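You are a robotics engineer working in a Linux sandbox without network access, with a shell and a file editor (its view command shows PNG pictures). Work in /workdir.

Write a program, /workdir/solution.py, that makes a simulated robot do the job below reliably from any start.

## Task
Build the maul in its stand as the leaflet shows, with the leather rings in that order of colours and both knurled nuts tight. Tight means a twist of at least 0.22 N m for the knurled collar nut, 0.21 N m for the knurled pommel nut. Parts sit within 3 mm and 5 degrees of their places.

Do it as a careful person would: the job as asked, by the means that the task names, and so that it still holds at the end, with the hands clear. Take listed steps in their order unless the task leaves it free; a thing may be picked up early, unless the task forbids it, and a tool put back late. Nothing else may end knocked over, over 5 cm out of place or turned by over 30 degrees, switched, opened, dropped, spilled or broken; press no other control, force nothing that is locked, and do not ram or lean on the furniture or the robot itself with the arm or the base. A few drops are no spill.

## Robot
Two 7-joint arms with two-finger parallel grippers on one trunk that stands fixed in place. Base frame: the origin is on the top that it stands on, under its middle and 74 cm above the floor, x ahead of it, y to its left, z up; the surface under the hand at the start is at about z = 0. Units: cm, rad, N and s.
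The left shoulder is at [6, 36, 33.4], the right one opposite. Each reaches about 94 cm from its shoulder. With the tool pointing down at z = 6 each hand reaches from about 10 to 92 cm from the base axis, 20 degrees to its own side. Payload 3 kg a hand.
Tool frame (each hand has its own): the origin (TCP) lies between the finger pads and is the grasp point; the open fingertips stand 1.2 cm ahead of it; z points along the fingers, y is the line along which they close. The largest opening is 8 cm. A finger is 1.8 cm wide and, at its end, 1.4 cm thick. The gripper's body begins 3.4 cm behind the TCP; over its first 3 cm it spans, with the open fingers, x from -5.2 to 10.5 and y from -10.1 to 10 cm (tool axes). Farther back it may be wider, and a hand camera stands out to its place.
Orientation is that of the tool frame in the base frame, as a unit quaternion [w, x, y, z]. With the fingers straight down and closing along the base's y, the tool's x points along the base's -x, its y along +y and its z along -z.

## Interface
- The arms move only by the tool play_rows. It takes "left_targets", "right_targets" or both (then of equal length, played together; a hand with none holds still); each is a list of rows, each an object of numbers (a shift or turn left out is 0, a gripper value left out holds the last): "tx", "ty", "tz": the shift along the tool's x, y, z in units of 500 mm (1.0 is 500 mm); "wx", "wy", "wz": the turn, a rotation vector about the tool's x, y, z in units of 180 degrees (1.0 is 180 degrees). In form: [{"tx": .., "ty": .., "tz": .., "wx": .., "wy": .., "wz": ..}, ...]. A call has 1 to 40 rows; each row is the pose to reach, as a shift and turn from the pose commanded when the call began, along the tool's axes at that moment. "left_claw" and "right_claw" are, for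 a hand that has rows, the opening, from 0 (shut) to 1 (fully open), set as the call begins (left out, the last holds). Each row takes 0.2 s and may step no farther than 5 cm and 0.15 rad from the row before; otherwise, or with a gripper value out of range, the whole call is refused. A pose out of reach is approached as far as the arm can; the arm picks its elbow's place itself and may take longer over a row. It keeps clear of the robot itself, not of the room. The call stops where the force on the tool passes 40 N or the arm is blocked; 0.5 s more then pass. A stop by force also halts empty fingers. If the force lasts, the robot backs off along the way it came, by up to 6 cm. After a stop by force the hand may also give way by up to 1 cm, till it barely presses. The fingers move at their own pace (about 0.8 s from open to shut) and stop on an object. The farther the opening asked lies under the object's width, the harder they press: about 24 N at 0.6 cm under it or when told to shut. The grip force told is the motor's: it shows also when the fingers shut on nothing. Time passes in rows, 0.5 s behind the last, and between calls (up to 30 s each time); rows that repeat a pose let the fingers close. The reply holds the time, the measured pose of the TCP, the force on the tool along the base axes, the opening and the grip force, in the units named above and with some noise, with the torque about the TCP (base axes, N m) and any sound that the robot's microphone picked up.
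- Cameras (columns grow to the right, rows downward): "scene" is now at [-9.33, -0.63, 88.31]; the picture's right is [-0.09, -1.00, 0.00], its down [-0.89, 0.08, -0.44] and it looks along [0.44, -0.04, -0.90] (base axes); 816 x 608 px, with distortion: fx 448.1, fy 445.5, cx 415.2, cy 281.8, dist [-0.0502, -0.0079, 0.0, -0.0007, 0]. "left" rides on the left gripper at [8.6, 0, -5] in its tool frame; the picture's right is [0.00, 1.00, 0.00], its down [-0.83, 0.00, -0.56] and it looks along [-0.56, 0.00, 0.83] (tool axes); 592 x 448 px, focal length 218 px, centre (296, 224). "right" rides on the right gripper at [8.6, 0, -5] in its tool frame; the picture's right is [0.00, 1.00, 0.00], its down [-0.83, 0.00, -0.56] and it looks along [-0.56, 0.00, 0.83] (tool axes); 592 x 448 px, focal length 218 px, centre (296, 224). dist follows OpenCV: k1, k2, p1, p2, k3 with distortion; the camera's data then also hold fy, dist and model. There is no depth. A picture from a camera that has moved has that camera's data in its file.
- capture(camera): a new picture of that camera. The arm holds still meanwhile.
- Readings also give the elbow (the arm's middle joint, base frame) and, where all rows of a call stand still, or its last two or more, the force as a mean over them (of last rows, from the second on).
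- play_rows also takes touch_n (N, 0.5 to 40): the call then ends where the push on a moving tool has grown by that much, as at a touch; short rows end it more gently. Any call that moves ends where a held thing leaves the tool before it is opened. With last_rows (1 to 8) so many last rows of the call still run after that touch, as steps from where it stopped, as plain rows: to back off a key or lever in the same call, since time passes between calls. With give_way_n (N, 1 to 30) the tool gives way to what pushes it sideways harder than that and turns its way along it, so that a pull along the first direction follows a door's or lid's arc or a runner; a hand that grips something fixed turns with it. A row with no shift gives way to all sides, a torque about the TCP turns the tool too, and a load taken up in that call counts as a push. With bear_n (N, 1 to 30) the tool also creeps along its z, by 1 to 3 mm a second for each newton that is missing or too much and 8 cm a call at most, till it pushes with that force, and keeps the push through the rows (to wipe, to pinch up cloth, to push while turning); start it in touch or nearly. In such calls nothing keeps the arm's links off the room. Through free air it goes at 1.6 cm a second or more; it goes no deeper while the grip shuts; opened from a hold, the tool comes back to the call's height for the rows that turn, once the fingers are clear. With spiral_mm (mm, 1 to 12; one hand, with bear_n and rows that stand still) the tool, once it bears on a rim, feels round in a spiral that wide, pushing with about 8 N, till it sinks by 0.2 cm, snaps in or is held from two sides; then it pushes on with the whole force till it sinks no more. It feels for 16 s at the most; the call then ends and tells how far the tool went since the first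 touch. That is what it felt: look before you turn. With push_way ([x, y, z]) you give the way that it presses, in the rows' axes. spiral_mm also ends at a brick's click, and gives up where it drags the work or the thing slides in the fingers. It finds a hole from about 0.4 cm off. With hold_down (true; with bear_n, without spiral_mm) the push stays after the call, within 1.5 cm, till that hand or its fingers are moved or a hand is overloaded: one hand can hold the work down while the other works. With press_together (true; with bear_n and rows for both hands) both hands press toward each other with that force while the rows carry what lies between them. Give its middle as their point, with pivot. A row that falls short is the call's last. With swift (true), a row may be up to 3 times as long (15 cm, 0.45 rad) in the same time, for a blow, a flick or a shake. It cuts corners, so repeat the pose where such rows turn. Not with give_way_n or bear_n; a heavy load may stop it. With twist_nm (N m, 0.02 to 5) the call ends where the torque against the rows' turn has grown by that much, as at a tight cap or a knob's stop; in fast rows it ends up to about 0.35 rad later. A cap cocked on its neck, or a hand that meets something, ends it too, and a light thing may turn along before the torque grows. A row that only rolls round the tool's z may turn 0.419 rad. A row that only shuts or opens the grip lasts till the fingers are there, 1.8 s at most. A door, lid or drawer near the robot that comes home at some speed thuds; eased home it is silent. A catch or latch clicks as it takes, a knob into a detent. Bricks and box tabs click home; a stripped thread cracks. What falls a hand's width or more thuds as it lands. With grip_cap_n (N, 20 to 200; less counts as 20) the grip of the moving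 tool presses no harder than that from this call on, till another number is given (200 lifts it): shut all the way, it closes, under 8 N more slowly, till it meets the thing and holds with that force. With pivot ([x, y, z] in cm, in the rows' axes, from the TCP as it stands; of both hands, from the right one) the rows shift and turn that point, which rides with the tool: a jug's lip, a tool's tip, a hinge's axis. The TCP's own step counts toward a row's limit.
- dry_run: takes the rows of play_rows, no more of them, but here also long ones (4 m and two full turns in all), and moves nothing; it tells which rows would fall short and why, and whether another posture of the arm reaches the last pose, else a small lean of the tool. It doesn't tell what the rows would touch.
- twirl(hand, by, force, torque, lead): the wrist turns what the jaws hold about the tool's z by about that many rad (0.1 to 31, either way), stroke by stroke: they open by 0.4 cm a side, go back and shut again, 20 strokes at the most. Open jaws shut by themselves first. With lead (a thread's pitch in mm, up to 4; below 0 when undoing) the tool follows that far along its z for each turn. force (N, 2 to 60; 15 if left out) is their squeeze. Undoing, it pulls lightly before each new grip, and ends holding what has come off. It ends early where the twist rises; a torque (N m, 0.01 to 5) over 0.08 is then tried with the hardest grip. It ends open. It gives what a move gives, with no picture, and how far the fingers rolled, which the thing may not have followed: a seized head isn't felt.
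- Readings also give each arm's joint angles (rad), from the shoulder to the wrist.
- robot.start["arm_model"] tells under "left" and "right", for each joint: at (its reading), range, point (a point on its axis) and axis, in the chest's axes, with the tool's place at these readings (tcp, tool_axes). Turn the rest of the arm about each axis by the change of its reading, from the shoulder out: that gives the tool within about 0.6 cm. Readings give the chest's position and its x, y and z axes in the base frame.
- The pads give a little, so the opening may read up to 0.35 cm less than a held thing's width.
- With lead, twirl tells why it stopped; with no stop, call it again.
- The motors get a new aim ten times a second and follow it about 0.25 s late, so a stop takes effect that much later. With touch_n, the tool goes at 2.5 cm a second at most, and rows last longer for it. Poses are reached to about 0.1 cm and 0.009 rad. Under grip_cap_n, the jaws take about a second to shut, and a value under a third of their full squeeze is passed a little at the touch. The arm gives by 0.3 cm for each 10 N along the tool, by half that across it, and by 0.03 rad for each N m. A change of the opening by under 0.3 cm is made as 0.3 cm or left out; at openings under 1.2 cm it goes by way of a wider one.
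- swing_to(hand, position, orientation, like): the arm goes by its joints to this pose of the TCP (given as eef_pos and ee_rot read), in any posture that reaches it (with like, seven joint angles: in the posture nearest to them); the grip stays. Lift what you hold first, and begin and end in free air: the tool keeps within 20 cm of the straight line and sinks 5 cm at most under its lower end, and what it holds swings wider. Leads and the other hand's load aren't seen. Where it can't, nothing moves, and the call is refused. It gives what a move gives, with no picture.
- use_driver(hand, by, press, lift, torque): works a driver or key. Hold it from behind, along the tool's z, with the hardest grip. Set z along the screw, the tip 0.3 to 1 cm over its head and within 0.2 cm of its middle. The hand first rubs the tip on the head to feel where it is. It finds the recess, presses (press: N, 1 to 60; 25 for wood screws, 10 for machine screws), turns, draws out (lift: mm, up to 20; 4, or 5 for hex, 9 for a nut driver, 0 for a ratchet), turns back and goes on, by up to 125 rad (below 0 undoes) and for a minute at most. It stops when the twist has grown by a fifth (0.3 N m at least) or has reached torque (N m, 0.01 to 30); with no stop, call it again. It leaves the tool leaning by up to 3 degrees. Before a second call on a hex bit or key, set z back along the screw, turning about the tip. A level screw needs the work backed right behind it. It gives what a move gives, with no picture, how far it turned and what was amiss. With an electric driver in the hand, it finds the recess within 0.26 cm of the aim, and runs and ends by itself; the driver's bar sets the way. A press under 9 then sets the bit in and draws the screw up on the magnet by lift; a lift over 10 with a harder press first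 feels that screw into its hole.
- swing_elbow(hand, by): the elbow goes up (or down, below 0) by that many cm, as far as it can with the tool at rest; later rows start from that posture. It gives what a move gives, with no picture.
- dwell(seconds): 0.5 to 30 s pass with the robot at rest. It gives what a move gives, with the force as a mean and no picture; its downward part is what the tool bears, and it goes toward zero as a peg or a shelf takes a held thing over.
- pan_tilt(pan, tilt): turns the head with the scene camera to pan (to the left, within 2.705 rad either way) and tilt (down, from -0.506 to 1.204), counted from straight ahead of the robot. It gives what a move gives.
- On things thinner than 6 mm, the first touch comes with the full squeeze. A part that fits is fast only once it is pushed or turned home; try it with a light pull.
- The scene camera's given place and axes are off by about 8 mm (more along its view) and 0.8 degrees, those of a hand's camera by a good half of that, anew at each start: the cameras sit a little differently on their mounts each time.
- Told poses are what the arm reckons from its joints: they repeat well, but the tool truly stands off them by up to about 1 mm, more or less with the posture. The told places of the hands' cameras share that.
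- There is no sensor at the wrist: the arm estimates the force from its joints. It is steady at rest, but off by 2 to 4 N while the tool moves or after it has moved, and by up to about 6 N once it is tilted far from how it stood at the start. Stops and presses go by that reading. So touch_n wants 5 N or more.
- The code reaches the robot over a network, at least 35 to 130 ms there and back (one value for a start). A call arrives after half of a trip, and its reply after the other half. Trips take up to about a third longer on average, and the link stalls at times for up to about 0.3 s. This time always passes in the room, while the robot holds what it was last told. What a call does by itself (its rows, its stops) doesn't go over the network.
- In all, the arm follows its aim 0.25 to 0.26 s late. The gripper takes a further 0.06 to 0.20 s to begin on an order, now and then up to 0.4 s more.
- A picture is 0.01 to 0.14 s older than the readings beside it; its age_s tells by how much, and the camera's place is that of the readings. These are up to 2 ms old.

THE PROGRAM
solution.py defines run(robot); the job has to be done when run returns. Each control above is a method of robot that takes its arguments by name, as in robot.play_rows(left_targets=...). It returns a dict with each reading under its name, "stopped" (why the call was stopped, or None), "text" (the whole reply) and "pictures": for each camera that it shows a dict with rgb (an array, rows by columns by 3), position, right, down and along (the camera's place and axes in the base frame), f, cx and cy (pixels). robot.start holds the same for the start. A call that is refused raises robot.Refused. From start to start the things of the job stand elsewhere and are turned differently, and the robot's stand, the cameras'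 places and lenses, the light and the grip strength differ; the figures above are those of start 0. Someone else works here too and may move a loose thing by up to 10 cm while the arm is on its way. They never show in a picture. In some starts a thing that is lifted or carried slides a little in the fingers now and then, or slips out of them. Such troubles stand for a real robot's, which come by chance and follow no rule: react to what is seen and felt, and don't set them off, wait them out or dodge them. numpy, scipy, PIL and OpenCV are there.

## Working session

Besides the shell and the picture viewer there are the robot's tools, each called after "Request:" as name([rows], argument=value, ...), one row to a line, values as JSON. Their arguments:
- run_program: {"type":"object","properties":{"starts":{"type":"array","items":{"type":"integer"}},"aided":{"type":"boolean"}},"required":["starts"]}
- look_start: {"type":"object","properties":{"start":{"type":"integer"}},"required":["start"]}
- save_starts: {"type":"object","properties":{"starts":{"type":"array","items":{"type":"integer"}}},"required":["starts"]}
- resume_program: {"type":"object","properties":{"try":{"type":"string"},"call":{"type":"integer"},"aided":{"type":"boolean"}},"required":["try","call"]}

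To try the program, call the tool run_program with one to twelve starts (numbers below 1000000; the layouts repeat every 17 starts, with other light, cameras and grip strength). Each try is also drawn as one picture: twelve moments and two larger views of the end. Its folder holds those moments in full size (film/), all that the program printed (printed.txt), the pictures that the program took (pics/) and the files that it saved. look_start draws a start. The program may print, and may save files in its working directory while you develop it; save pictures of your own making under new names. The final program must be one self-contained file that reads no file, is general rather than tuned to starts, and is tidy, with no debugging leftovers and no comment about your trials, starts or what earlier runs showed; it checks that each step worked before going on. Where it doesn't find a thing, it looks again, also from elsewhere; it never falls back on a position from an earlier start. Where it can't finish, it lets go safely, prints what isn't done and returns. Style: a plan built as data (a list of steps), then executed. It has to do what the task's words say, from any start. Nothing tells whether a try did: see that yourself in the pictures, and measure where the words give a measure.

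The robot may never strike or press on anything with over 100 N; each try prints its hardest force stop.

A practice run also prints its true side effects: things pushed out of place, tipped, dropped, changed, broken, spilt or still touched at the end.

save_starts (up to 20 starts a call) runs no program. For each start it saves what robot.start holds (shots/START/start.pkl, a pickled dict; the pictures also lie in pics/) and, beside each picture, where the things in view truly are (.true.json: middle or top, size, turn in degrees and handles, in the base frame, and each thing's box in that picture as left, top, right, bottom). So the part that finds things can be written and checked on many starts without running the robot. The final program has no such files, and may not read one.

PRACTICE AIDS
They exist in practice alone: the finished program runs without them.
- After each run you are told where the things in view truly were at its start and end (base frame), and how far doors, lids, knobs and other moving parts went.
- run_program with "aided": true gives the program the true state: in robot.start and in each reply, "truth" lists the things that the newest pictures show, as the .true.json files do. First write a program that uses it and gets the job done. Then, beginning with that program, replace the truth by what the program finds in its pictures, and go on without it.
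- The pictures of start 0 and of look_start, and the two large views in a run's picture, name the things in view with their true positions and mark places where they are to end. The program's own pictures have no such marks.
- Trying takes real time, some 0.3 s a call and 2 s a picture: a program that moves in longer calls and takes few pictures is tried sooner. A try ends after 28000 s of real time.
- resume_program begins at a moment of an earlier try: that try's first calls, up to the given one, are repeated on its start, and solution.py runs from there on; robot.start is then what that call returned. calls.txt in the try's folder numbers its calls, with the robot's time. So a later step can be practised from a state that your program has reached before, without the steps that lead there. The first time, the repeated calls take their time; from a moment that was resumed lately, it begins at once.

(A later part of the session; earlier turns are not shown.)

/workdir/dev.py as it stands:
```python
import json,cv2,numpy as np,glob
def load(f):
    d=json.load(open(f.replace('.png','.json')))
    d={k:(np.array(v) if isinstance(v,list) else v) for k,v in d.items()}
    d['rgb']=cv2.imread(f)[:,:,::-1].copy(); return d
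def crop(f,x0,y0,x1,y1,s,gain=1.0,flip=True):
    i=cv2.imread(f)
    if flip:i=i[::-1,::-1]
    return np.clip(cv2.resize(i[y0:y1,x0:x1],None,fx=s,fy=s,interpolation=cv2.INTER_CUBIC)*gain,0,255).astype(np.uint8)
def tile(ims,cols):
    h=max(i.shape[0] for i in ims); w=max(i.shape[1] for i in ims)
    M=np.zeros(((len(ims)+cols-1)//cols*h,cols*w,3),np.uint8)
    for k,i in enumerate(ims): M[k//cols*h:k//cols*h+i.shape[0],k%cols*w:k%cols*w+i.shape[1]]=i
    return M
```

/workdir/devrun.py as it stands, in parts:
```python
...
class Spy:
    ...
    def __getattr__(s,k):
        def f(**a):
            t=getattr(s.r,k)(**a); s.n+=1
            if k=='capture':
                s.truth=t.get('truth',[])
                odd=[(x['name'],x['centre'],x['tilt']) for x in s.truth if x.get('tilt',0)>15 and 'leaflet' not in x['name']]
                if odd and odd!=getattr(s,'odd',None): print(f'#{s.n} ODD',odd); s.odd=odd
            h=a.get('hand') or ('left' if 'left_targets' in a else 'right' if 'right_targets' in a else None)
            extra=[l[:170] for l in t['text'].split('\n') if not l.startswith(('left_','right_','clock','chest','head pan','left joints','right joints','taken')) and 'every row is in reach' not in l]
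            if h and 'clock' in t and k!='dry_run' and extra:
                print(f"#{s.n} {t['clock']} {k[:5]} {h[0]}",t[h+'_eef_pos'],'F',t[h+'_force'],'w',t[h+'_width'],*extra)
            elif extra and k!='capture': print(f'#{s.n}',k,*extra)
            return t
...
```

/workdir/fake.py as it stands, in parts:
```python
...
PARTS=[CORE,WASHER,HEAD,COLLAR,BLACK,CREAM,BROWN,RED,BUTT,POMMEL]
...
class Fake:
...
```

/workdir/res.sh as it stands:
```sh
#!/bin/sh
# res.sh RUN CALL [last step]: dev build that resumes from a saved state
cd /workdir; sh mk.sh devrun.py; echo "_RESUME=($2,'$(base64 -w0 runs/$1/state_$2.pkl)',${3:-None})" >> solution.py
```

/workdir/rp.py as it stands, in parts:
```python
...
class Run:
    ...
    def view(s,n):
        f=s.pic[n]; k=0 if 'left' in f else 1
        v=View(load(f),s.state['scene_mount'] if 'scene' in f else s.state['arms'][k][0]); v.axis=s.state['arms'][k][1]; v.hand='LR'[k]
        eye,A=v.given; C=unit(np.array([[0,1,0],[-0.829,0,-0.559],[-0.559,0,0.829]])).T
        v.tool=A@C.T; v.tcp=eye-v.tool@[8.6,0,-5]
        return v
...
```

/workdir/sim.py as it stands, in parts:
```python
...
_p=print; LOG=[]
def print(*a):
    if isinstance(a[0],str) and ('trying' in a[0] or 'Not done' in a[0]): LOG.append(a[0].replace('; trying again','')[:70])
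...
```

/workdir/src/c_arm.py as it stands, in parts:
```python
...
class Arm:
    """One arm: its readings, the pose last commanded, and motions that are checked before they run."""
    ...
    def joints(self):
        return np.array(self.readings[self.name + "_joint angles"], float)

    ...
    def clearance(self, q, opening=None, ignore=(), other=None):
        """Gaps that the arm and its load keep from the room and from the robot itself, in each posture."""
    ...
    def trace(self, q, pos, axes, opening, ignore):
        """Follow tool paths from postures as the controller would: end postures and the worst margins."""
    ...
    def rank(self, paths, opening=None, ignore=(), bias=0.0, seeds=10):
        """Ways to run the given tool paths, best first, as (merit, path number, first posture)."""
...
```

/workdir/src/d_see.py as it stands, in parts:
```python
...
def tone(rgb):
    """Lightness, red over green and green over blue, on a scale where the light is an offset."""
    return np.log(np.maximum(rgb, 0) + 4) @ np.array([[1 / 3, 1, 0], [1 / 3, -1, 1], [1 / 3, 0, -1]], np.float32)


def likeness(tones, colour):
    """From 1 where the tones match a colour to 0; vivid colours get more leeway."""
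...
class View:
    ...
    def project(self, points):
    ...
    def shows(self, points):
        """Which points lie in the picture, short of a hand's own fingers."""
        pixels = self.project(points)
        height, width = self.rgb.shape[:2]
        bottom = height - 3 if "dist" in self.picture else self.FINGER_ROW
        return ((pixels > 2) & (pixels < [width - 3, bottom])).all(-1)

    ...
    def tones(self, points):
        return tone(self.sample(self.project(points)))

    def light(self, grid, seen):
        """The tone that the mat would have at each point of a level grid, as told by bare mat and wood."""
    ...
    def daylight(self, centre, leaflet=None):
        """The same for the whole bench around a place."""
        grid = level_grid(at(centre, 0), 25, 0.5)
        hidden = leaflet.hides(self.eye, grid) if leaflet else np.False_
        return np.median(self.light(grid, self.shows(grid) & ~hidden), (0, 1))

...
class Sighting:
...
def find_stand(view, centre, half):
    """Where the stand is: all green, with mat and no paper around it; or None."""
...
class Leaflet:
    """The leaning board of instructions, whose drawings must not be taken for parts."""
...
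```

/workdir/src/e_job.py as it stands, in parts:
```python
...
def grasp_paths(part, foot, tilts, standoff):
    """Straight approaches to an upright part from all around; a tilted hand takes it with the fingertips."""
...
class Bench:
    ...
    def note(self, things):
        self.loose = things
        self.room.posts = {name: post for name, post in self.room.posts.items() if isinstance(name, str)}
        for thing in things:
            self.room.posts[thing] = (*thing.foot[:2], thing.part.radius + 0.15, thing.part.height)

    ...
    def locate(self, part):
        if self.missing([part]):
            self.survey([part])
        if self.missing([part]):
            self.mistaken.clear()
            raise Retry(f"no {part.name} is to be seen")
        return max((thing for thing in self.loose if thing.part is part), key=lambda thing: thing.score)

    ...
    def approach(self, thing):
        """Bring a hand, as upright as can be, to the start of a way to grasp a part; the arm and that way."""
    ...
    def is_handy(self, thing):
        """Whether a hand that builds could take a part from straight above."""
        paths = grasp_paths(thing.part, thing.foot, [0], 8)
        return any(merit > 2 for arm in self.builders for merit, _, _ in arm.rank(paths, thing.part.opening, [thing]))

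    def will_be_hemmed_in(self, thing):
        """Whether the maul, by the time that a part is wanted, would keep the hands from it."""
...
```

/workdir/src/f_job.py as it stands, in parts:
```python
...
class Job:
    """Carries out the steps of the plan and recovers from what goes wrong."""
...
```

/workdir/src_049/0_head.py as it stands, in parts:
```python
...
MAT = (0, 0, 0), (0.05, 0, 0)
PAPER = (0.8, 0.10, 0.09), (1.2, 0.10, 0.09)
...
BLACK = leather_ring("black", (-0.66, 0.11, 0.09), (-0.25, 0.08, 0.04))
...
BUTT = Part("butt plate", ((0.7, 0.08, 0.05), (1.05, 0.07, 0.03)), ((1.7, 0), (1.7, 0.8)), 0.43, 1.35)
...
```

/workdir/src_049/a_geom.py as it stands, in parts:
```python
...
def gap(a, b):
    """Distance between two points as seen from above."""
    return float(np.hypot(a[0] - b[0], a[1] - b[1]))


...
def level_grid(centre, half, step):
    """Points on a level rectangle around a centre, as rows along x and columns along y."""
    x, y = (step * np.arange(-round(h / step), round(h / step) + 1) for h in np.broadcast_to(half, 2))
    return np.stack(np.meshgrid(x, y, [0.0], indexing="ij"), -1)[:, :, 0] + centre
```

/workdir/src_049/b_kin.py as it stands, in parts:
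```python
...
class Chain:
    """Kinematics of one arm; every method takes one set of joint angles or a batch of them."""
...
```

```bash
cd /workdir && cat vis.py | head -30; cat > t50.py <<'EOF'
from rp import *
ims=[]
def cut(v,p,half,s):
    c=v.project(np.array(p,float)); x,y=int(c[0]),int(c[1])
    im=cv2.copyMakeBorder(np.uint8(v.rgb[:,:,::-1]),200,200,200,200,cv2.BORDER_CONSTANT)[y+200-half:y+200+half,x+200-half:x+200+half]
    return cv2.resize(np.uint8(np.clip(im*1.3,0,255)),None,fx=s,fy=s,interpolation=cv2.INTER_CUBIC)
R=Run('049_start106'); ks=[k for k in R.pic if 190<k<226]; print([(k,R.pic[k][-14:]) for k in ks])
ims.append(cut(R.view(ks[0]),(27.4,33.9,2.6),40,4))
best=sorted(ks[1:],key=lambda k:np.linalg.norm(R.view(k).eye-[27,34,0])+100*(not R.view(k).shows(np.array([27.4,33.9,2.6]))))
ims+= [cut(R.view(k),(27.4,33.9,2.6),40,4) for k in best[:2]]
R=Run('049_start117'); ks=[k for k in R.pic if 665<k<745]; print([(k,R.pic[k][-14:]) for k in ks])
ims.append(cut(R.view(ks[0]),(27.2,5.8,1.4),40,4))
ims+=[cut(R.view(k),(27.2,5.8,1.4),40,4) for k in (734,737)]
cv2.imwrite('v/a.png',tile(ims,3))
EOF
python t50.py
```

```text
for f in ('0_head','a_geom','d_see'): exec(open(f'/workdir/src/{f}.py').read())
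from dev import *
np.set_printoptions(precision=2,suppress=True,linewidth=200)
PARTS=[CORE,WASHER,HEAD,COLLAR,BLACK,CREAM,BROWN,RED,BUTT,POMMEL]
ALL=[s.part for s in PLAN if s.adds_part]
def kind(name):
    for p in PARTS:
        if p.name in name and 'leaflet' not in name: return p
def draw(view,outs,box=None,s=3,gain=1.3,flip=False):
    i=np.clip(cv2.resize(view.rgb[:,:,::-1],None,fx=s,fy=s,interpolation=cv2.INTER_CUBIC)*gain,0,255).astype(np.uint8).copy()
    for o in outs:
        for u in view.project(o[0]):
            if abs(u).max()<5000: cv2.circle(i,tuple(((u+.5)*s-.5).round().astype(int)),1,(0,0,255),-1)
    if box is not None: x0,y0,x1,y1=[max(int(b),0) for b in box]; i=i[y0*s:y1*s,x0*s:x1*s]
    return i[::-1,::-1] if flip else i
def so(view,g):
    A=rot(g.yaw*UP); return placed(part_outline(g.part,(view.eye-g.foot)@A),g.foot,A)
[(196, '/231_scene.png'), (198, '/233_scene.png'), (203, '/238_right.png'), (205, '/240_right.png'), (212, 's/248_left.png'), (215, 's/252_left.png'), (217, 's/254_left.png'), (219, 's/256_left.png'), (222, 's/259_left.png'), (224, 's/261_left.png')]
[(671, '/727_scene.png'), (679, '/735_right.png'), (682, '/738_right.png'), (690, '/746_scene.png'), (695, '/751_right.png'), (697, '/753_right.png'), (706, 's/762_left.png'), (709, 's/765_left.png'), (711, 's/767_left.png'), (713, 's/769_left.png'), (716, 's/772_left.png'), (718, 's/774_left.png'), (720, 's/776_left.png'), (726, '/783_scene.png'), (734, '/791_right.png'), (737, '/794_right.png'), (742, '/799_right.png')]
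```

View /workdir/v/a.png

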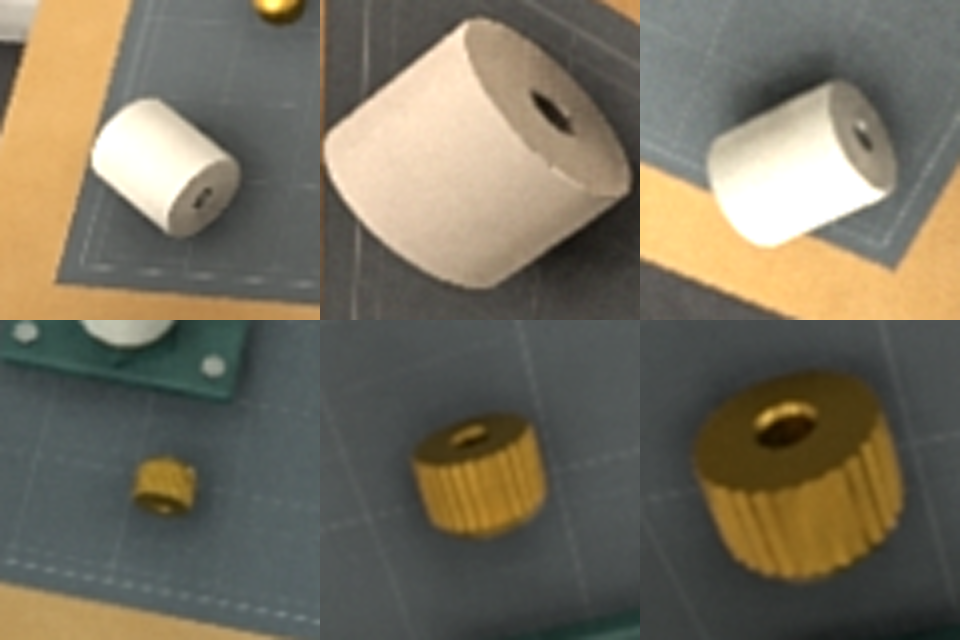

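```bash
cd /workdir && cat fake.py | head -70; cat t40.py | head -50; awk '{n=substr($1,2)+0} n>=60 && n<=112' runs/049_start107/log.txt | cut -c1-160 | grep -v find_held | head -20
```

```text
import pickle,json,sys,time
for f in ('0_head','a_geom','d_see','b_kin','c_arm','e_job'): exec(open(f'/workdir/src/{f}.py').read())
np.set_printoptions(precision=2,suppress=True,linewidth=200)
PARTS=[CORE,WASHER,HEAD,COLLAR,BLACK,CREAM,BROWN,RED,BUTT,POMMEL]
def kind(name):
    for p in PARTS:
        if p.name in name and 'leaflet' not in name: return p
class Fake:
    class Refused(Exception): pass
    def __init__(s,n):
        s.start=pickle.load(open(f'/workdir/shots/{n}/start.pkl','rb')); s.r=dict(s.start); s.n=0
        s.ch={h:Chain(s.start['arm_model'][h],np.array(s.start['chest position']),np.array(s.start['chest axes'])) for h in('left','right')}
    def set(s,h,q):
        p,A=s.ch[h].tool(q); s.r[h+'_joint angles']=q; s.r[h+'_eef_pos']=p; s.r[h+'_ee_rot']=np.roll(Rotation.from_matrix(A).as_quat(),1); s.n+=1
        return dict(s.r,stopped=None,text='')
    def swing_to(s,hand,position,orientation,like):
        A=Rotation.from_quat(np.roll(orientation,-1)).as_matrix()
        return s.set(hand,s.ch[hand].solve(np.array([like]),np.array(position),A,5)[0][0])
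    def play_rows(s,**a):
        h='left' if 'left_targets' in a else 'right'; q=np.array([s.r[h+'_joint angles']]); p,A=s.ch[h].tool(q[0])
        for r in a[h+'_targets']:
            q=s.ch[h].solve(q,p+A@np.array([r['tx'],r['ty'],r['tz']])*50,A@rot(np.array([r['wx'],r['wy'],r['wz']])*np.pi),4)[0]
        if h+'_claw' in a: s.r[h+'_width']=8*a[h+'_claw']
        return s.set(h,q[0])
    def dry_run(s,**a): return dict(text='every row is in reach')
    def pan_tilt(s,**a): return {}
def layout(n):
    D={}; L=None
    for k in (n,n+17,n+34,510+n,493+n,*[s for s in range(900000,900020) if s%17==n]):
        for c in ('scene','left','right'):
            try: T=json.load(open(f'/workdir/shots/{k}/pics/000_{c}.true.json'))['things']
            except FileNotFoundError: continue
            for t in T:
                if kind(t['name']): D[tuple(np.round(t['centre'][:2]))]=Sighting(kind(t['name']),at(t['centre'],0),.8,np.radians(t['yaw']))
                if t['name']=='maul leaflet': y=np.radians(t['yaw']+90); L=Leaflet(at(np.array(t['centre'])-9.65*heading(y),0),y)
    return list(D.values()),L
STAND={n:np.array([36,4.5,0.]) for n in range(17)}
STAND.update({2:np.array([31,9.5,0]),8:np.array([36,9.5,0]),9:np.array([26,4.5,0]),11:np.array([36,9.5,0]),12:np.array([36,14.5,0]),14:np.array([31,9.5,0]),15:np.array([36,9.5,0]),16:np.array([36,44.5,0])})
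exec(open('/workdir/sim.py').read().split("if __name__")[0])
_sw=Arm.swing
def sw(s,g,p=None):
    r=_sw(s,g,p)
    if not r: LOG.append(f'noroute {s.name[0]} {s.pos.round()}->{s.chain.tool(g)[0].round()} load {s.load and s.load.part.name[:5]} c{s.clearance(np.array([s.joints,g])).round(1).tolist()}')
    return r
Arm.swing=sw
_cf=Arm.can_follow
def cf(s,path,o=None,ig=()):
    r=_cf(s,path,o,ig)
    if not r: LOG.append(f'cf{len(path)} {s.name[0]} {s.joints} '+str(s.trace(s.joints[None],np.array([[p for p,_ in path]]),np.array([[a for _,a in path]]),o,ig)[1][:,0]))
    return r
Arm.can_follow=cf
for n in map(int,sys.argv[1:]): go(make(n),n)
#68 calibrate 7 [-0.07 -0.6  -1.08] [ 0.7 -1.7 -1.9] [35.98  4.5   0.  ] 0.97
#68 STATE done 1
#72 sharpen pommel nut [43.08  6.23  0.  ] 0.0 0.71 
#75 sharpen pommel nut [43.06  6.24  0.  ] -0.0 0.69 
#81 147.4 play_ l [43.02, 6.27, 11.2] F [-0.1, 1.1, 0.4] w 0.0 stopped in row 4 (left hand): the held thing left the tool; the commanded pose is now the measure
#93 sharpen pommel nut [42.77  6.91  0.  ] 0.0 0.75 
#96 sharpen pommel nut [42.79  6.94  0.  ] -0.0 0.76 
#109 188.1 play_ r [22.92, 8.57, 1.47] F [1.5, 0.1, 2.8] w 2.72 stopped in row 9 (right hand): the force on the tool changed by as much as was asked; the comman
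#111 STATE done 2
```

```bash
cd /workdir && cat sim.py; cat simall.sh; python - <<'EOF'
s=open('devrun.py').read()
s=s.replace("            t=getattr(s.r,k)(**a); s.n+=1\n","""            try: t=getattr(s.r,k)(**a)
            except s.r.Refused as e:
                print(f'#{s.n} REFUSED',k,{x:np.round(y,2).tolist() for x,y in a.items() if x in ('position','like','orientation')},str(e)[:200]); raise
            s.n+=1
""")
open('devrun.py','w').write(s)
EOF
sh res.sh 049_start112 572 17
```

```text
"""kinematic stand-in for the whole plan: true vision, no physics"""
exec(open('/workdir/fake.py').read())
for f in ('f_job','g_run'): exec(open(f'/workdir/src/{f}.py').read())
import os
_p=print; LOG=[]
def print(*a):
    if isinstance(a[0],str) and ('trying' in a[0] or 'Not done' in a[0]): LOG.append(a[0].replace('; trying again','')[:70])
class V: eye=np.array([0,0,50.])
Arm.look=lambda s:V
find_held=lambda v,p,f,A,*a:(f,A)
find_axis=lambda v,o,ax:ax
sits_at=lambda *a:True
GAP=[0]
def find_gap(v,n,s):
    GAP[0]^=1; return 0.2*GAP[0]
Job.holds=lambda s,p:True
Bench.confirm=lambda s,v,t,h:t
Bench.survey=lambda s,*a:None
Arm.moment=property(lambda s:np.array([0,0,0.5*(s.width<1)]))
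Fake.twirl=lambda s,**a:dict(s.r,stopped='twist',text='')
_lower=Job.lower
def lower(s,t,low,f):
    h=_lower(s,t,0 if low<0 else low,f); return h
Job.lower=lower
_app=Bench.approach
def app(s,t):
    arm,path=_app(s,t); tl=np.arccos(np.clip(-path[0][1][2,2],-1,1))
    if tl>0.1 or arm not in s.builders: LOG.append(f'<{t.part.name[:5]} {t.foot[:2].round()} {arm.name[0]} {tl:.1f}>')
    return arm,path
Bench.approach=app
def make(n,things=None,L=None,stand=None):
    job=Job(Fake([k for k in (n+17,n+34,510+n,493+n) if os.path.exists(f'/workdir/shots/{k}/start.pkl')][0])); b=job.bench
    T,L0=layout(n); things=things or T; L=L or L0
    def prep():
        b.stand=STAND[n] if stand is None else stand; b.leaflet=L
        b.set_walls(b.stand[0]+36.5,b.stand[1]-109)
        b.room.solids["stand"]=box(b.stand,(-3.4,-5.8,0),(3.4,5.8,2)); b.room.solids["next leaflet"]=board(b.stand+[14.5,0,0],0,-200,-52)
        b.room.solids["leaflet"]=board(L.edge,L.yaw,-22,22)
        for a in b.arms: a.axis=b.stand; a.reach(at(a.pos,36))
        b.room.solids["u"]=box((0,0),(-10,-200,0),(200,200,22))
        for a in b.arms: b.park(a)
        del b.room.solids['u']; b.note(things)
        for arm in b.arms[::-1]:
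            if b.take_up([(arm,[[(at(arm.axis+2*heading(y),z),tool_axes(y)) for z in (28,21,14,8)] for y in YAWS],0)]): b.builders.append(arm)
    b.prepare=prep
    return job
def go(job,name):
    LOG.clear(); t=time.process_time()
    for st in PLAN:
        if st.adds_part and job.bench.missing([st.part]): LOG.append('?'+st.part.name[:5]); job.bench.wanted.remove(st.part); continue
        if not job.carry_out(st):
            LOG.append(f'FAIL {st} '+str([x.foot[:2].round(1) for x in job.bench.loose if x.part is st.part])); job.arm and setattr(job.arm,'load',None)
    job.finish()
    out=[]
    for l in LOG:
        if os.environ.get('Q') and l[0]=='<': continue
        if out and out[-1][0]==l: out[-1][1]+=1
        else: out.append([l,1])
    _p(name,''.join(a.name[0] for a in job.bench.builders),f'{time.process_time()-t:.0f}s',*[l+(f' x{k}' if k>1 else '') for l,k in out],sep=' | ',flush=True)
if __name__=='__main__':
    for n in map(int,sys.argv[1:]): go(make(n),n)
export OMP_NUM_THREADS=1 OPENBLAS_NUM_THREADS=1; (python3 t40.py 0 1 2 3 4 5 6 7 8 9 > v/s1.txt 2>&1 &  python3 t40.py 10 11 12 13 14 15 16 > v/s2.txt 2>&1; wait); cat v/s1.txt v/s2.txt | cut -c1-520
```

Request:
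resume_program(try="049_start112", call=572)

```text
start 112: the program ran to its end; ended at 950 s after 83 calls; force stops 0; side effects: none; picture: runs/050_start112/film.png
truly, at the start (base frame, cm): maul core middle [43.9, 28.8, 10.2], turned 56.0 degrees; wide brass washer middle [34.9, -13.8, 0.4], turned -29.0 degrees; nylon head middle [13.8, 25.7, 3.0], turned -164.0 degrees; black leather ring middle [11.7, -7.1, 0.5], turned 30.0 degrees; cream leather ring middle [34.2, 12.7, 0.5], turned -151.0 degrees; brown leather ring middle [22.9, -1.0, 0.5], turned -46.0 degrees; brown leather ring middle [45.2, 2.1, 0.5], turned -146.0 degrees; red leather ring middle [46.8, -32.2, 0.5], turned 86.0 degrees; brown leather ring middle [38.8, -20.7, 0.5], turned -13.0 degrees; brown leather ring middle [25.5, -30.2, 0.5], turned -27.0 degrees; cream leather ring middle [32.8, -34.9, 0.5], turned -156.0 degrees; black leather ring middle [38.2, -6.3, 0.5], turned 139.0 degrees; butt plate middle [19.2, 15.3, 0.4], turned -31.0 degrees; knurled collar nut middle [33.9, 18.9, 0.8], turned -15.0 degrees; knurled pommel nut middle [27.1, 8.4, 1.1], turned -103.0 degrees; letter m type middle [43.0, -49.5, 1.3], turned -90.0 degrees
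truly, at the end (base frame, cm): maul core middle [36.0, 4.5, 11.4], turned -32.0 degrees; nylon head middle [36.0, 4.5, 6.0], turned -166.0 degrees; black leather ring middle [36.0, 4.5, 11.1], turned 101.0 degrees; cream leather ring middle [36.0, 4.5, 18.1], turned 134.0 degrees; brown leather ring middle [36.0, 4.5, 16.1], turned -152.0 degrees; brown leather ring middle [36.0, 4.5, 13.1], turned 128.0 degrees; red leather ring middle [36.0, 4.5, 15.1], turned 88.0 degrees; brown leather ring middle [36.0, 4.5, 14.1], turned -44.0 degrees; brown leather ring middle [36.0, 4.5, 17.1], turned -27.0 degrees; cream leather ring middle [36.0, 4.5, 12.1], turned -108.0 degrees; black leather ring middle [36.0, 4.5, 19.1], turned 169.0 degrees; butt plate middle [36.0, 4.5, 20.0], turned 38.0 degrees; knurled collar nut middle [36.0, 4.5, 9.8], turned -32.0 degrees; knurled pommel nut middle [27.1, 8.4, 1.1], turned -103.0 degrees
#591 the left hand cannot bring the butt plate over the stand; trying again
#636 The maul is built.
cpu 6 calls 637
```

```bash
cd /workdir && grep -c REFUSED runs/050_start112/log.txt; grep REFUSED runs/050_start112/log.txt | cut -c1-420 | sed -n '1,3p;8p;18p'; grep -v REFUSED runs/050_start112/log.txt | cut -c1-140 | head -8; python - <<'EOF'
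import pickle,numpy as np
d=pickle.load(open('/workdir/runs/049_start112/state_572.pkl','rb'))
print({k:v for k,v in d['readings'].items() if 'joint' in k or 'pos' in k})
print(np.round(d['model']['arm_model']['left']['range'],2).tolist())
EOF
```

```text
18
#575 REFUSED swing_to {'position': [24.86, 12.82, 18.07], 'orientation': [-0.0, 0.38, 0.92, 0.0], 'like': [-1.17, 1.29, 1.84, 2.91, -1.25, 1.36, 0.95]} it found no way there; nothing moved
#591 REFUSED swing_to {'position': [41.24, 19.82, 14.75], 'orientation': [0.09, 0.97, 0.15, 0.2], 'like': [1.35, -0.11, -1.16, 2.76, -1.75, 0.06, -0.94]} it found no way there; nothing moved
#591 REFUSED swing_to {'position': [40.94, 20.22, 14.4], 'orientation': [0.06, 0.97, 0.11, 0.19], 'like': [1.18, -0.11, -1.0, 2.8, -1.55, 0.07, -1.22]} it found no way there; nothing moved
#592 REFUSED swing_to {'position': [53.71, 9.12, 19.03], 'orientation': [0.12, 0.85, 0.42, 0.29], 'like': [1.26, 0.19, -0.8, 2.4, -1.3, 0.21, -0.47]} it found no way there; nothing moved
#592 REFUSED swing_to {'position': [48.49, 15.76, 20.24], 'orientation': [0.0, 0.94, -0.15, 0.29], 'like': [1.6, -0.2, -1.29, 2.61, -1.66, 0.25, -1.61]} it found no way there; nothing moved
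#581 sharpen butt plate [19.22 15.31  0.  ] 0.0 0.67 
#584 sharpen butt plate [19.22 15.28  0.  ] 0.0 0.65 
#589 find_held butt plate foot [19.23 15.32 -0.  ] intool [ 0.01 -0.    1.37] lean [2.1 0.2] yaw 0.0 
the left hand cannot bring the butt plate over the stand; trying again
#592 find_held butt plate foot [31.77 30.21 11.31] intool [0.02 0.05 1.36] lean [1.7 0.2] yaw 54.3 
#598 find_held butt plate foot [42.98 -7.45 11.87] intool [ 0.   -0.07  1.43] lean [2.1 0.2] yaw 129.0 
#601 902.8 play_ l [43.13, -7.55, 1.34] F [-1.7, 0.0, -0.2] w 3.21 stopped in row 10 (left hand): the force on the tool changed by as much a
sits 0.27818683 0.02383213
{'left_eef_pos': [36.07, 4.68, 26.45], 'left_joint angles': [0.806, -0.25, -0.002, 2.534, 0.003, 0.857, -0.768], 'right_eef_pos': [-18.05, -88.66, 41.93], 'right_joint angles': [-1.848, 0.051, -0.155, 1.78, 0.01, 1.309, -0.003]}
[[-2.86, 2.86], [-1.73, 1.73], [-2.86, 2.86], [0.1, 3.04], [-2.86, 2.86], [-0.58, 3.12], [-3.65, 2.08]]
```

```bash
cd /workdir && cat > st.py <<'EOF'
exec(open('/workdir/sim.py').read().split("if __name__")[0])
PN={p.name:p for p in PARTS}
def from_state(f):
    d=pickle.load(open(f,'rb')); R=Fake(17); R.start={**d['model'],**d['readings']}; R.r=dict(R.start)
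    R.ch={h:Chain(R.start['arm_model'][h],np.array(R.start['chest position']),np.array(R.start['chest axes'])) for h in('left','right')}
    job=Job(R); b=job.bench
    b.scene_mount,b.stand,b.leaflet,b.wanted=d['scene_mount'],d['stand'],Leaflet(*d['leaflet']),[PN[n] for n in d['wanted']]
    b.room.posts,b.room.solids=d['posts'],d['solids']; b.note([Sighting(PN[n],f,s,y,*r) for n,f,s,y,*r in d['loose']])
    b.stack_top=d.get('top',0); b.builders=[a for a in b.arms if a.name in d['builders']]
    for a,v in zip(b.arms,d['arms']): a.mount,a.axis,a.parking=v
    return job,b
EOF
cat > t51.py <<'EOF'
exec(open('/workdir/st.py').read())
for f,part in (('049_start107/state_525',BLACK),('049_start112/state_572',BUTT)):
    job,b=from_state(f'runs/{f}.pkl'); t=b.locate(part); _p(f,t.foot,b.stand,b.leaflet,b.stack_top,[(x.part.name[:5],x.foot[:2].round(1).tolist()) for x in b.loose])
    for tilts,so in (([0],13.5),([0],8),([.26],8),([-.26],8),([.5],8),([-.5],8),([-.78],8)):
        paths=grasp_paths(part,t.foot,tilts,so)
        for arm in b.arms:
            r=arm.rank(paths,part.opening,[t],0,30)
            if r:
                m,n,q=r[0]; _p(tilts,so,arm.name[0],len(r),round(m,1),n*15,q,arm.clearance(q[None],part.opening,[t]).T)
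    _p('handy',b.is_handy(t))
job,b=from_state('runs/049_start107/state_68.pkl'); _p([(x.part.name[:5],x.foot[:2].round(1).tolist(),b.will_be_hemmed_in(x)) for x in b.loose if gap(x.foot,b.stand)<14])
EOF
python t51.py
```

```text
049_start107/state_525 [ 1.1  -3.42  0.  ] [35.97  4.48  0.  ] Leaflet(edge=array([51.97,  0.88,  0.  ]), yaw=np.float64(0.024999999999999994)) 18.6 [('butt ', [26.6, -10.2]), ('black', [45.4, -1.0]), ('pomme', [22.9, 8.6]), ('black', [1.1, -3.4])]
handy False
049_start112/state_572 [19.33 15.45  0.  ] [36.08  4.56  0.  ] Leaflet(edge=array([51.68, -0.64,  0.  ]), yaw=np.float64(-0.04999999999999999)) 19.6 [('pomme', [27.1, 8.4]), ('butt ', [19.3, 15.5]), ('black', [1.0, -3.3])]
[0] 13.5 r 564 5.4 105 [ 1.3   0.24  0.01  2.29 -0.01  0.61 -0.51] [[7.24 1.98]]
[0] 8 l 7 2.0 105 [ 1.96  0.26 -1.16  2.72 -2.48 -0.39 -1.12] [[7.63 7.6 ]]
[0] 8 r 584 5.4 105 [ 1.32  0.36  0.    2.29 -0.    0.49 -0.52] [[6.14 2.29]]
[0.26] 8 l 18 2.7 105 [ 2.31 -1.33 -1.64  2.84 -1.4   1.53 -2.47] [[3.85 7.86]]
[0.26] 8 r 481 4.8 180 [ 1.16  0.41  0.07  2.19  0.35  0.67 -2.21] [[ 7.01 -1.99]]
[-0.26] 8 l 14 3.3 315 [ 2.18 -1.46 -1.67  2.83 -1.4   1.55  1.07] [[6.14 8.08]]
[-0.26] 8 r 599 5.1 345 [1.22 0.38 0.02 2.25 0.47 0.59 1.09] [[ 7.64 -0.97]]
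[0.5] 8 l 155 3.1 105 [ 1.06  0.06  0.03  2.74 -0.14  0.83 -3.24] [[ 3.18 17.74]]
[0.5] 8 r 222 4.0 225 [ 1.16  0.66  0.07  1.74  0.17  1.21 -2.81] [[ 6.38 -7.99]]
[-0.5] 8 l 281 4.1 300 [ 1.02  0.07 -0.    2.73 -0.02  0.84 -0.02] [[ 2.53 14.37]]
[-0.5] 8 r 400 4.6 345 [1.09 0.44 0.04 2.17 0.71 0.77 0.81] [[ 3.1 -5.6]]
[-0.78] 8 l 142 3.9 285 [ 1.13  0.3  -0.    2.48 -0.14  1.14 -0.07] [[ 1.01 18.51]]
[-0.78] 8 r 101 4.1 45 [1.14 0.93 0.04 1.33 0.24 1.62 0.31] [[ 6.27 -8.76]]
handy False
[('black', [45.5, -1.0], False), ('cream', [23.1, 0.3], False), ('nylon', [36.9, 16.2], False), ('pomme', [43.2, 6.3], True)]
```

```bash
cd /workdir && sed -n 572,582p runs/050_start112/calls.txt | tr '\n' ';'; echo; awk '{n=substr($1,2)+0} n>=572 && n<=581' runs/050_start112/log.txt | cut -c1-300; cat > t51.py <<'EOF'
exec(open('/workdir/st.py').read())
job,b=from_state(f'runs/049_start112/state_572.pkl'); t=b.locate(BUTT)
L,R=b.arms
_p(L.parking,R.parking,L.is_parked,R.is_parked,[a.name for a in b.builders],[a.name for a in b.hands])
_sw=Arm.swing
def sw(s,g,p=None):
    r=_sw(s,g,p); _p('swing',s.name,g,r); return r
Arm.swing=sw
_cf=Arm.can_follow
def cf(s,path,o=None,ig=()):
    r=_cf(s,path,o,ig); _p('cf',r,s.trace(s.joints[None],np.array([[p for p,_ in path]]),np.array([[a for _,a in path]]),o,ig)[1][:,0]); return r
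Arm.can_follow=cf
b.approach(t)
EOF
python t51.py; grep -h "calibrate" runs/049_start112/log.txt | cut -c1-120
```

```text
572 853.7 s capture;573 856.6 s swing_to;574 858.9 s swing_to;575 861.0 s swing_to;576 863.5 s swing_to;577 865.7 s swing_to;578 869.6 s swing_to;579 869.7 s dry_run;580 870.7 s play_rows;581 870.8 s capture;582 871.0 s dry_run;
#575 REFUSED swing_to {'position': [24.86, 12.82, 18.07], 'orientation': [-0.0, 0.38, 0.92, 0.0], 'like': [-1.17, 1.29, 1.84, 2.91, -1.25, 1.36, 0.95]} it found no way there; nothing moved
#581 sharpen butt plate [19.22 15.31  0.  ] 0.0 0.67 
[-1.95  0.05 -0.05  1.77  0.    1.31  0.  ] [-1.89  0.05 -0.12  1.78  0.01  1.31 -0.01] False True ['left'] ['left']
swing left [-0.95  1.42  1.47  2.84 -1.39  1.52  1.07] True
cf True [3.9  6.71 0.19 0.62]
#22 calibrate 5 [ 0.1   0.24 -0.51] [-5.3 -3.5 -5.2] [36.08  4.56  0.  ] 0.99
#34 calibrate 1 [ 0.14 -0.02 -0.01] [10.   3.7 -6.6] [36.08  4.56  0.  ] 1.0
#46 calibrate 7 [-0.01  0.28 -0.48] [-4.3 -1.  -4.1] [36.05  4.56  0.  ] 0.96
```

```bash
cd /workdir && sed -n 22,35p runs/049_start112/calls.txt | tr '\n' ';'; cat > t52.py <<'EOF'
from rp import *
R=Run('049_start112'); ks=[k for k in R.pic if 22<k<35]; print([(k,R.pic[k][-14:]) for k in ks])
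v=R.view(ks[0]); print(find_stand(v,np.array([36.08,4.56,0]),22), v.daylight(np.array([36,4.5,0])))
g=level_grid(np.array([36,4.5,1.5]),(3,5),1); print(np.median(v.tones(g),(0,1)))
cv2.imwrite('v/a.png',np.uint8(v.rgb[:,:,::-1]))
EOF
python t52.py
```

```text
22 40.2 s capture;23 42.9 s swing_to;24 45.4 s swing_to;25 48.5 s swing_to;26 50.6 s swing_to;27 52.2 s swing_to;28 52.3 s capture;29 53.9 s swing_to;30 56.2 s swing_to;31 59.1 s swing_to;32 61.5 s swing_to;33 62.7 s pan_tilt;34 62.8 s capture;35 68.0 s swing_to;[(28, '/036_right.png'), (34, '/044_scene.png')]
None [ 3.96 -0.   -0.03]
[ 3.96 -0.13  0.29]
```

View /workdir/v/a.png

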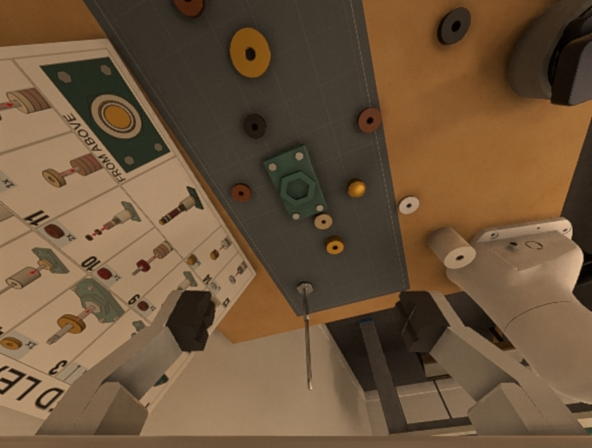

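```bash
cd /workdir && cat > t52.py <<'EOF'
from rp import *
R=Run('049_start112'); v=R.view(28)
T=tone(v.rgb)
print('mat',np.median(T[100:140,290:340],(0,1)),np.median(T[220:280,350:390],(0,1)),'wood',np.median(T[60:160,420:500],(0,1)),'paper',np.median(T[150:170,80:100],(0,1)))
grid=level_grid(np.array([36,4.5,1.5]),22,.4); seen=v.shows(grid); L=v.light(grid,seen); print(np.median(L,(0,1)))
tones=v.tones(grid)-L
step=.4; size = np.abs(level_grid(0, 9, step))[..., :2]
inside, near, far = ((size < np.add([3.3, 5.7], margin)).all(-1) for margin in (0, 1, 3))
def share(image, mask): return cv2.filter2D(np.float32(image * seen), -1, np.float32(mask / mask.sum()))
green = np.clip(-10 * tones[..., 1] - 0.6, 0, 1)
a=share(green,inside); c=np.unravel_index(a.argmax(),a.shape); print(grid[c],a[c],share(green + likeness(tones, PAPER), far & ~near)[c],share(likeness(tones, MAT), far & ~near)[c])
import glob
for d in sorted(glob.glob('runs/049*')+glob.glob('runs/046*')):
    R=Run(d[5:]); out=[]
    for side in ('left','right','scene'):
        k=[k for k in R.pic if side in R.pic[k]][0]; v=R.view(k); st=R.state['stand']
        g=level_grid(st+[0,0,1.3],(3,5),.5); lt=v.daylight(st)
        out.append(f"{lt} g{(np.median(v.tones(g),(0,1))-lt)}")
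    print(d[-3:],*out,sep=' | ')
EOF
python t52.py
```

```text
mat [4.12 0.12 0.19] [4.08 0.12 0.2 ] wood [4.44 0.41 0.65] paper [4.33 0.38 0.36]
[ 4.04 -0.05 -0.1 ]
[35.6  4.1  1.5] 0.27296078 0.00028750274 9.366343e-06
t69 | [ 4.4  -0.11 -0.07] g[-0.18 -0.29  0.09] | [ 4.5  -0.12 -0.07] g[-0.06 -0.24  0.08] | [ 4.34 -0.11 -0.07] g[-0.12 -0.29  0.09]
t70 | [ 4.29 -0.04  0.05] g[-0.19 -0.28  0.09] | [ 4.2  -0.07  0.04] g[-0.02 -0.23  0.08] | [ 4.23 -0.07  0.02] g[-0.13 -0.28  0.09]
t73 | [ 4.18 -0.04  0.04] g[-0.21 -0.3   0.09] | [ 4.44 -0.01  0.06] g[-0.05 -0.24  0.09] | [4.32 0.01 0.08] g[-0.1  -0.28  0.09]
t74 | [ 4.06 -0.02  0.  ] g[-0.16 -0.3   0.1 ] | [ 4.13 -0.05 -0.01] g[-0.06 -0.27  0.09] | [ 4.17 -0.03 -0.06] g[-0.1  -0.29  0.09]
t75 | [ 4.29 -0.06 -0.03] g[-0.18 -0.3   0.1 ] | [ 4.15 -0.06 -0.04] g[-0.05 -0.26  0.08] | [ 4.2  -0.04 -0.01] g[-0.1  -0.29  0.09]
t76 | [ 4.09 -0.06 -0.02] g[-0.21 -0.31  0.1 ] | [ 4.22 -0.06 -0.02] g[-0.06 -0.25  0.08] | [ 4.25 -0.09 -0.03] g[-0.13 -0.29  0.09]
t77 | [ 4.15 -0.03  0.02] g[-0.19 -0.28  0.1 ] | [ 4.11 -0.05  0.  ] g[-0.03 -0.23  0.08] | [ 4.08 -0.07  0.04] g[-0.12 -0.29  0.09]
t78 | [ 4.24 -0.06 -0.03] g[-0.21 -0.3   0.09] | [ 4.27 -0.03  0.02] g[-0.05 -0.26  0.09] | [ 4.32 -0.05 -0.  ] g[-0.12 -0.29  0.09]
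t80 | [4.11 0.02 0.06] g[-0.16 -0.28  0.09] | [ 4.26 -0.07  0.  ] g[-0.02 -0.23  0.08] | [ 4.23 -0.04  0.17] g[-0.12 -0.28  0.09]
t81 | [ 4.01 -0.04  0.01] g[-0.22 -0.31  0.1 ] | [ 4.26 -0.09  0.  ] g[-0.07 -0.27  0.09] | [ 4.14 -0.08  0.02] g[-0.11 -0.3   0.09]
t82 | [ 4.08 -0.1  -0.02] g[-0.2  -0.29  0.09] | [ 4.13 -0.04  0.03] g[-0.08 -0.25  0.08] | [ 4.17 -0.03  0.04] g[-0.13 -0.29  0.09]
t84 | [ 4.19 -0.05  0.05] g[-0.11 -0.29  0.09] | [ 4.12 -0.01  0.08] g[-0.02 -0.22  0.08] | [ 4.17 -0.05  0.03] g[-0.1  -0.28  0.09]
102 | [ 4.25 -0.01  0.09] g[-0.2  -0.29  0.09] | [ 4.36 -0.07  0.05] g[-0.06 -0.26  0.09] | [ 4.45 -0.05  0.04] g[-0.14 -0.28  0.09]
103 | [ 4.22 -0.04  0.06] g[-0.18 -0.29  0.1 ] | [ 4.46 -0.02  0.05] g[-0.07 -0.25  0.08] | [ 4.44 -0.04  0.06] g[-0.12 -0.27  0.09]
105 | [ 4.2  -0.06  0.01] g[-0.18 -0.3   0.09] | [ 4.02 -0.02  0.01] g[-0.05 -0.27  0.09] | [ 4.15 -0.04  0.  ] g[-0.11 -0.29  0.09]
106 | [4.25 0.02 0.06] g[-0.2  -0.29  0.09] | [ 4.58 -0.05  0.01] g[-0.04 -0.24  0.08] | [ 4.41 -0.04  0.02] g[-0.11 -0.29  0.09]
107 | [ 4.17 -0.04  0.03] g[-0.19 -0.3   0.09] | [ 4.26 -0.03  0.05] g[-0.04 -0.25  0.08] | [ 4.2  -0.01  0.06] g[-0.09 -0.29  0.09]
109 | [ 4.47 -0.02  0.05] g[-0.17 -0.28  0.09] | [4.4  0.   0.09] g[-0.04 -0.25  0.08] | [4.34 0.02 0.09] g[-0.11 -0.29  0.09]
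111 | [ 4.18 -0.09  0.03] g[-0.2  -0.29  0.1 ] | [ 4.1  -0.06  0.03] g[-0.01 -0.22  0.07] | [ 4.23 -0.02  0.06] g[-0.1  -0.28  0.09]
112 | [ 4.23 -0.06  0.05] g[-0.18 -0.29  0.09] | [ 3.93 -0.01 -0.05] g[ 0.04 -0.13  0.33] | [ 4.23 -0.05  0.1 ] g[-0.12 -0.29  0.09]
113 | [ 4.18 -0.01  0.02] g[-0.22 -0.29  0.09] | [ 4.2  -0.01  0.01] g[-0.05 -0.26  0.08] | [ 4.13 -0.04  0.01] g[-0.14 -0.29  0.08]
116 | [ 4.16 -0.03  0.02] g[-0.17 -0.3   0.09] | [ 4.18 -0.01  0.02] g[-0.05 -0.24  0.08] | [ 4.18 -0.03  0.01] g[-0.13 -0.29  0.09]
117 | [ 4.19 -0.13 -0.02] g[-0.2  -0.3   0.09] | [ 4.25 -0.05  0.01] g[-0.05 -0.25  0.08] | [ 4.26 -0.11 -0.  ] g[-0.12 -0.29  0.09]
118 | [ 4.3  -0.07 -0.01] g[-0.1  -0.29  0.09] | [ 4.45 -0.05 -0.01] g[-0.   -0.23  0.08] | [ 4.35 -0.06  0.02] g[-0.08 -0.28  0.09]
```

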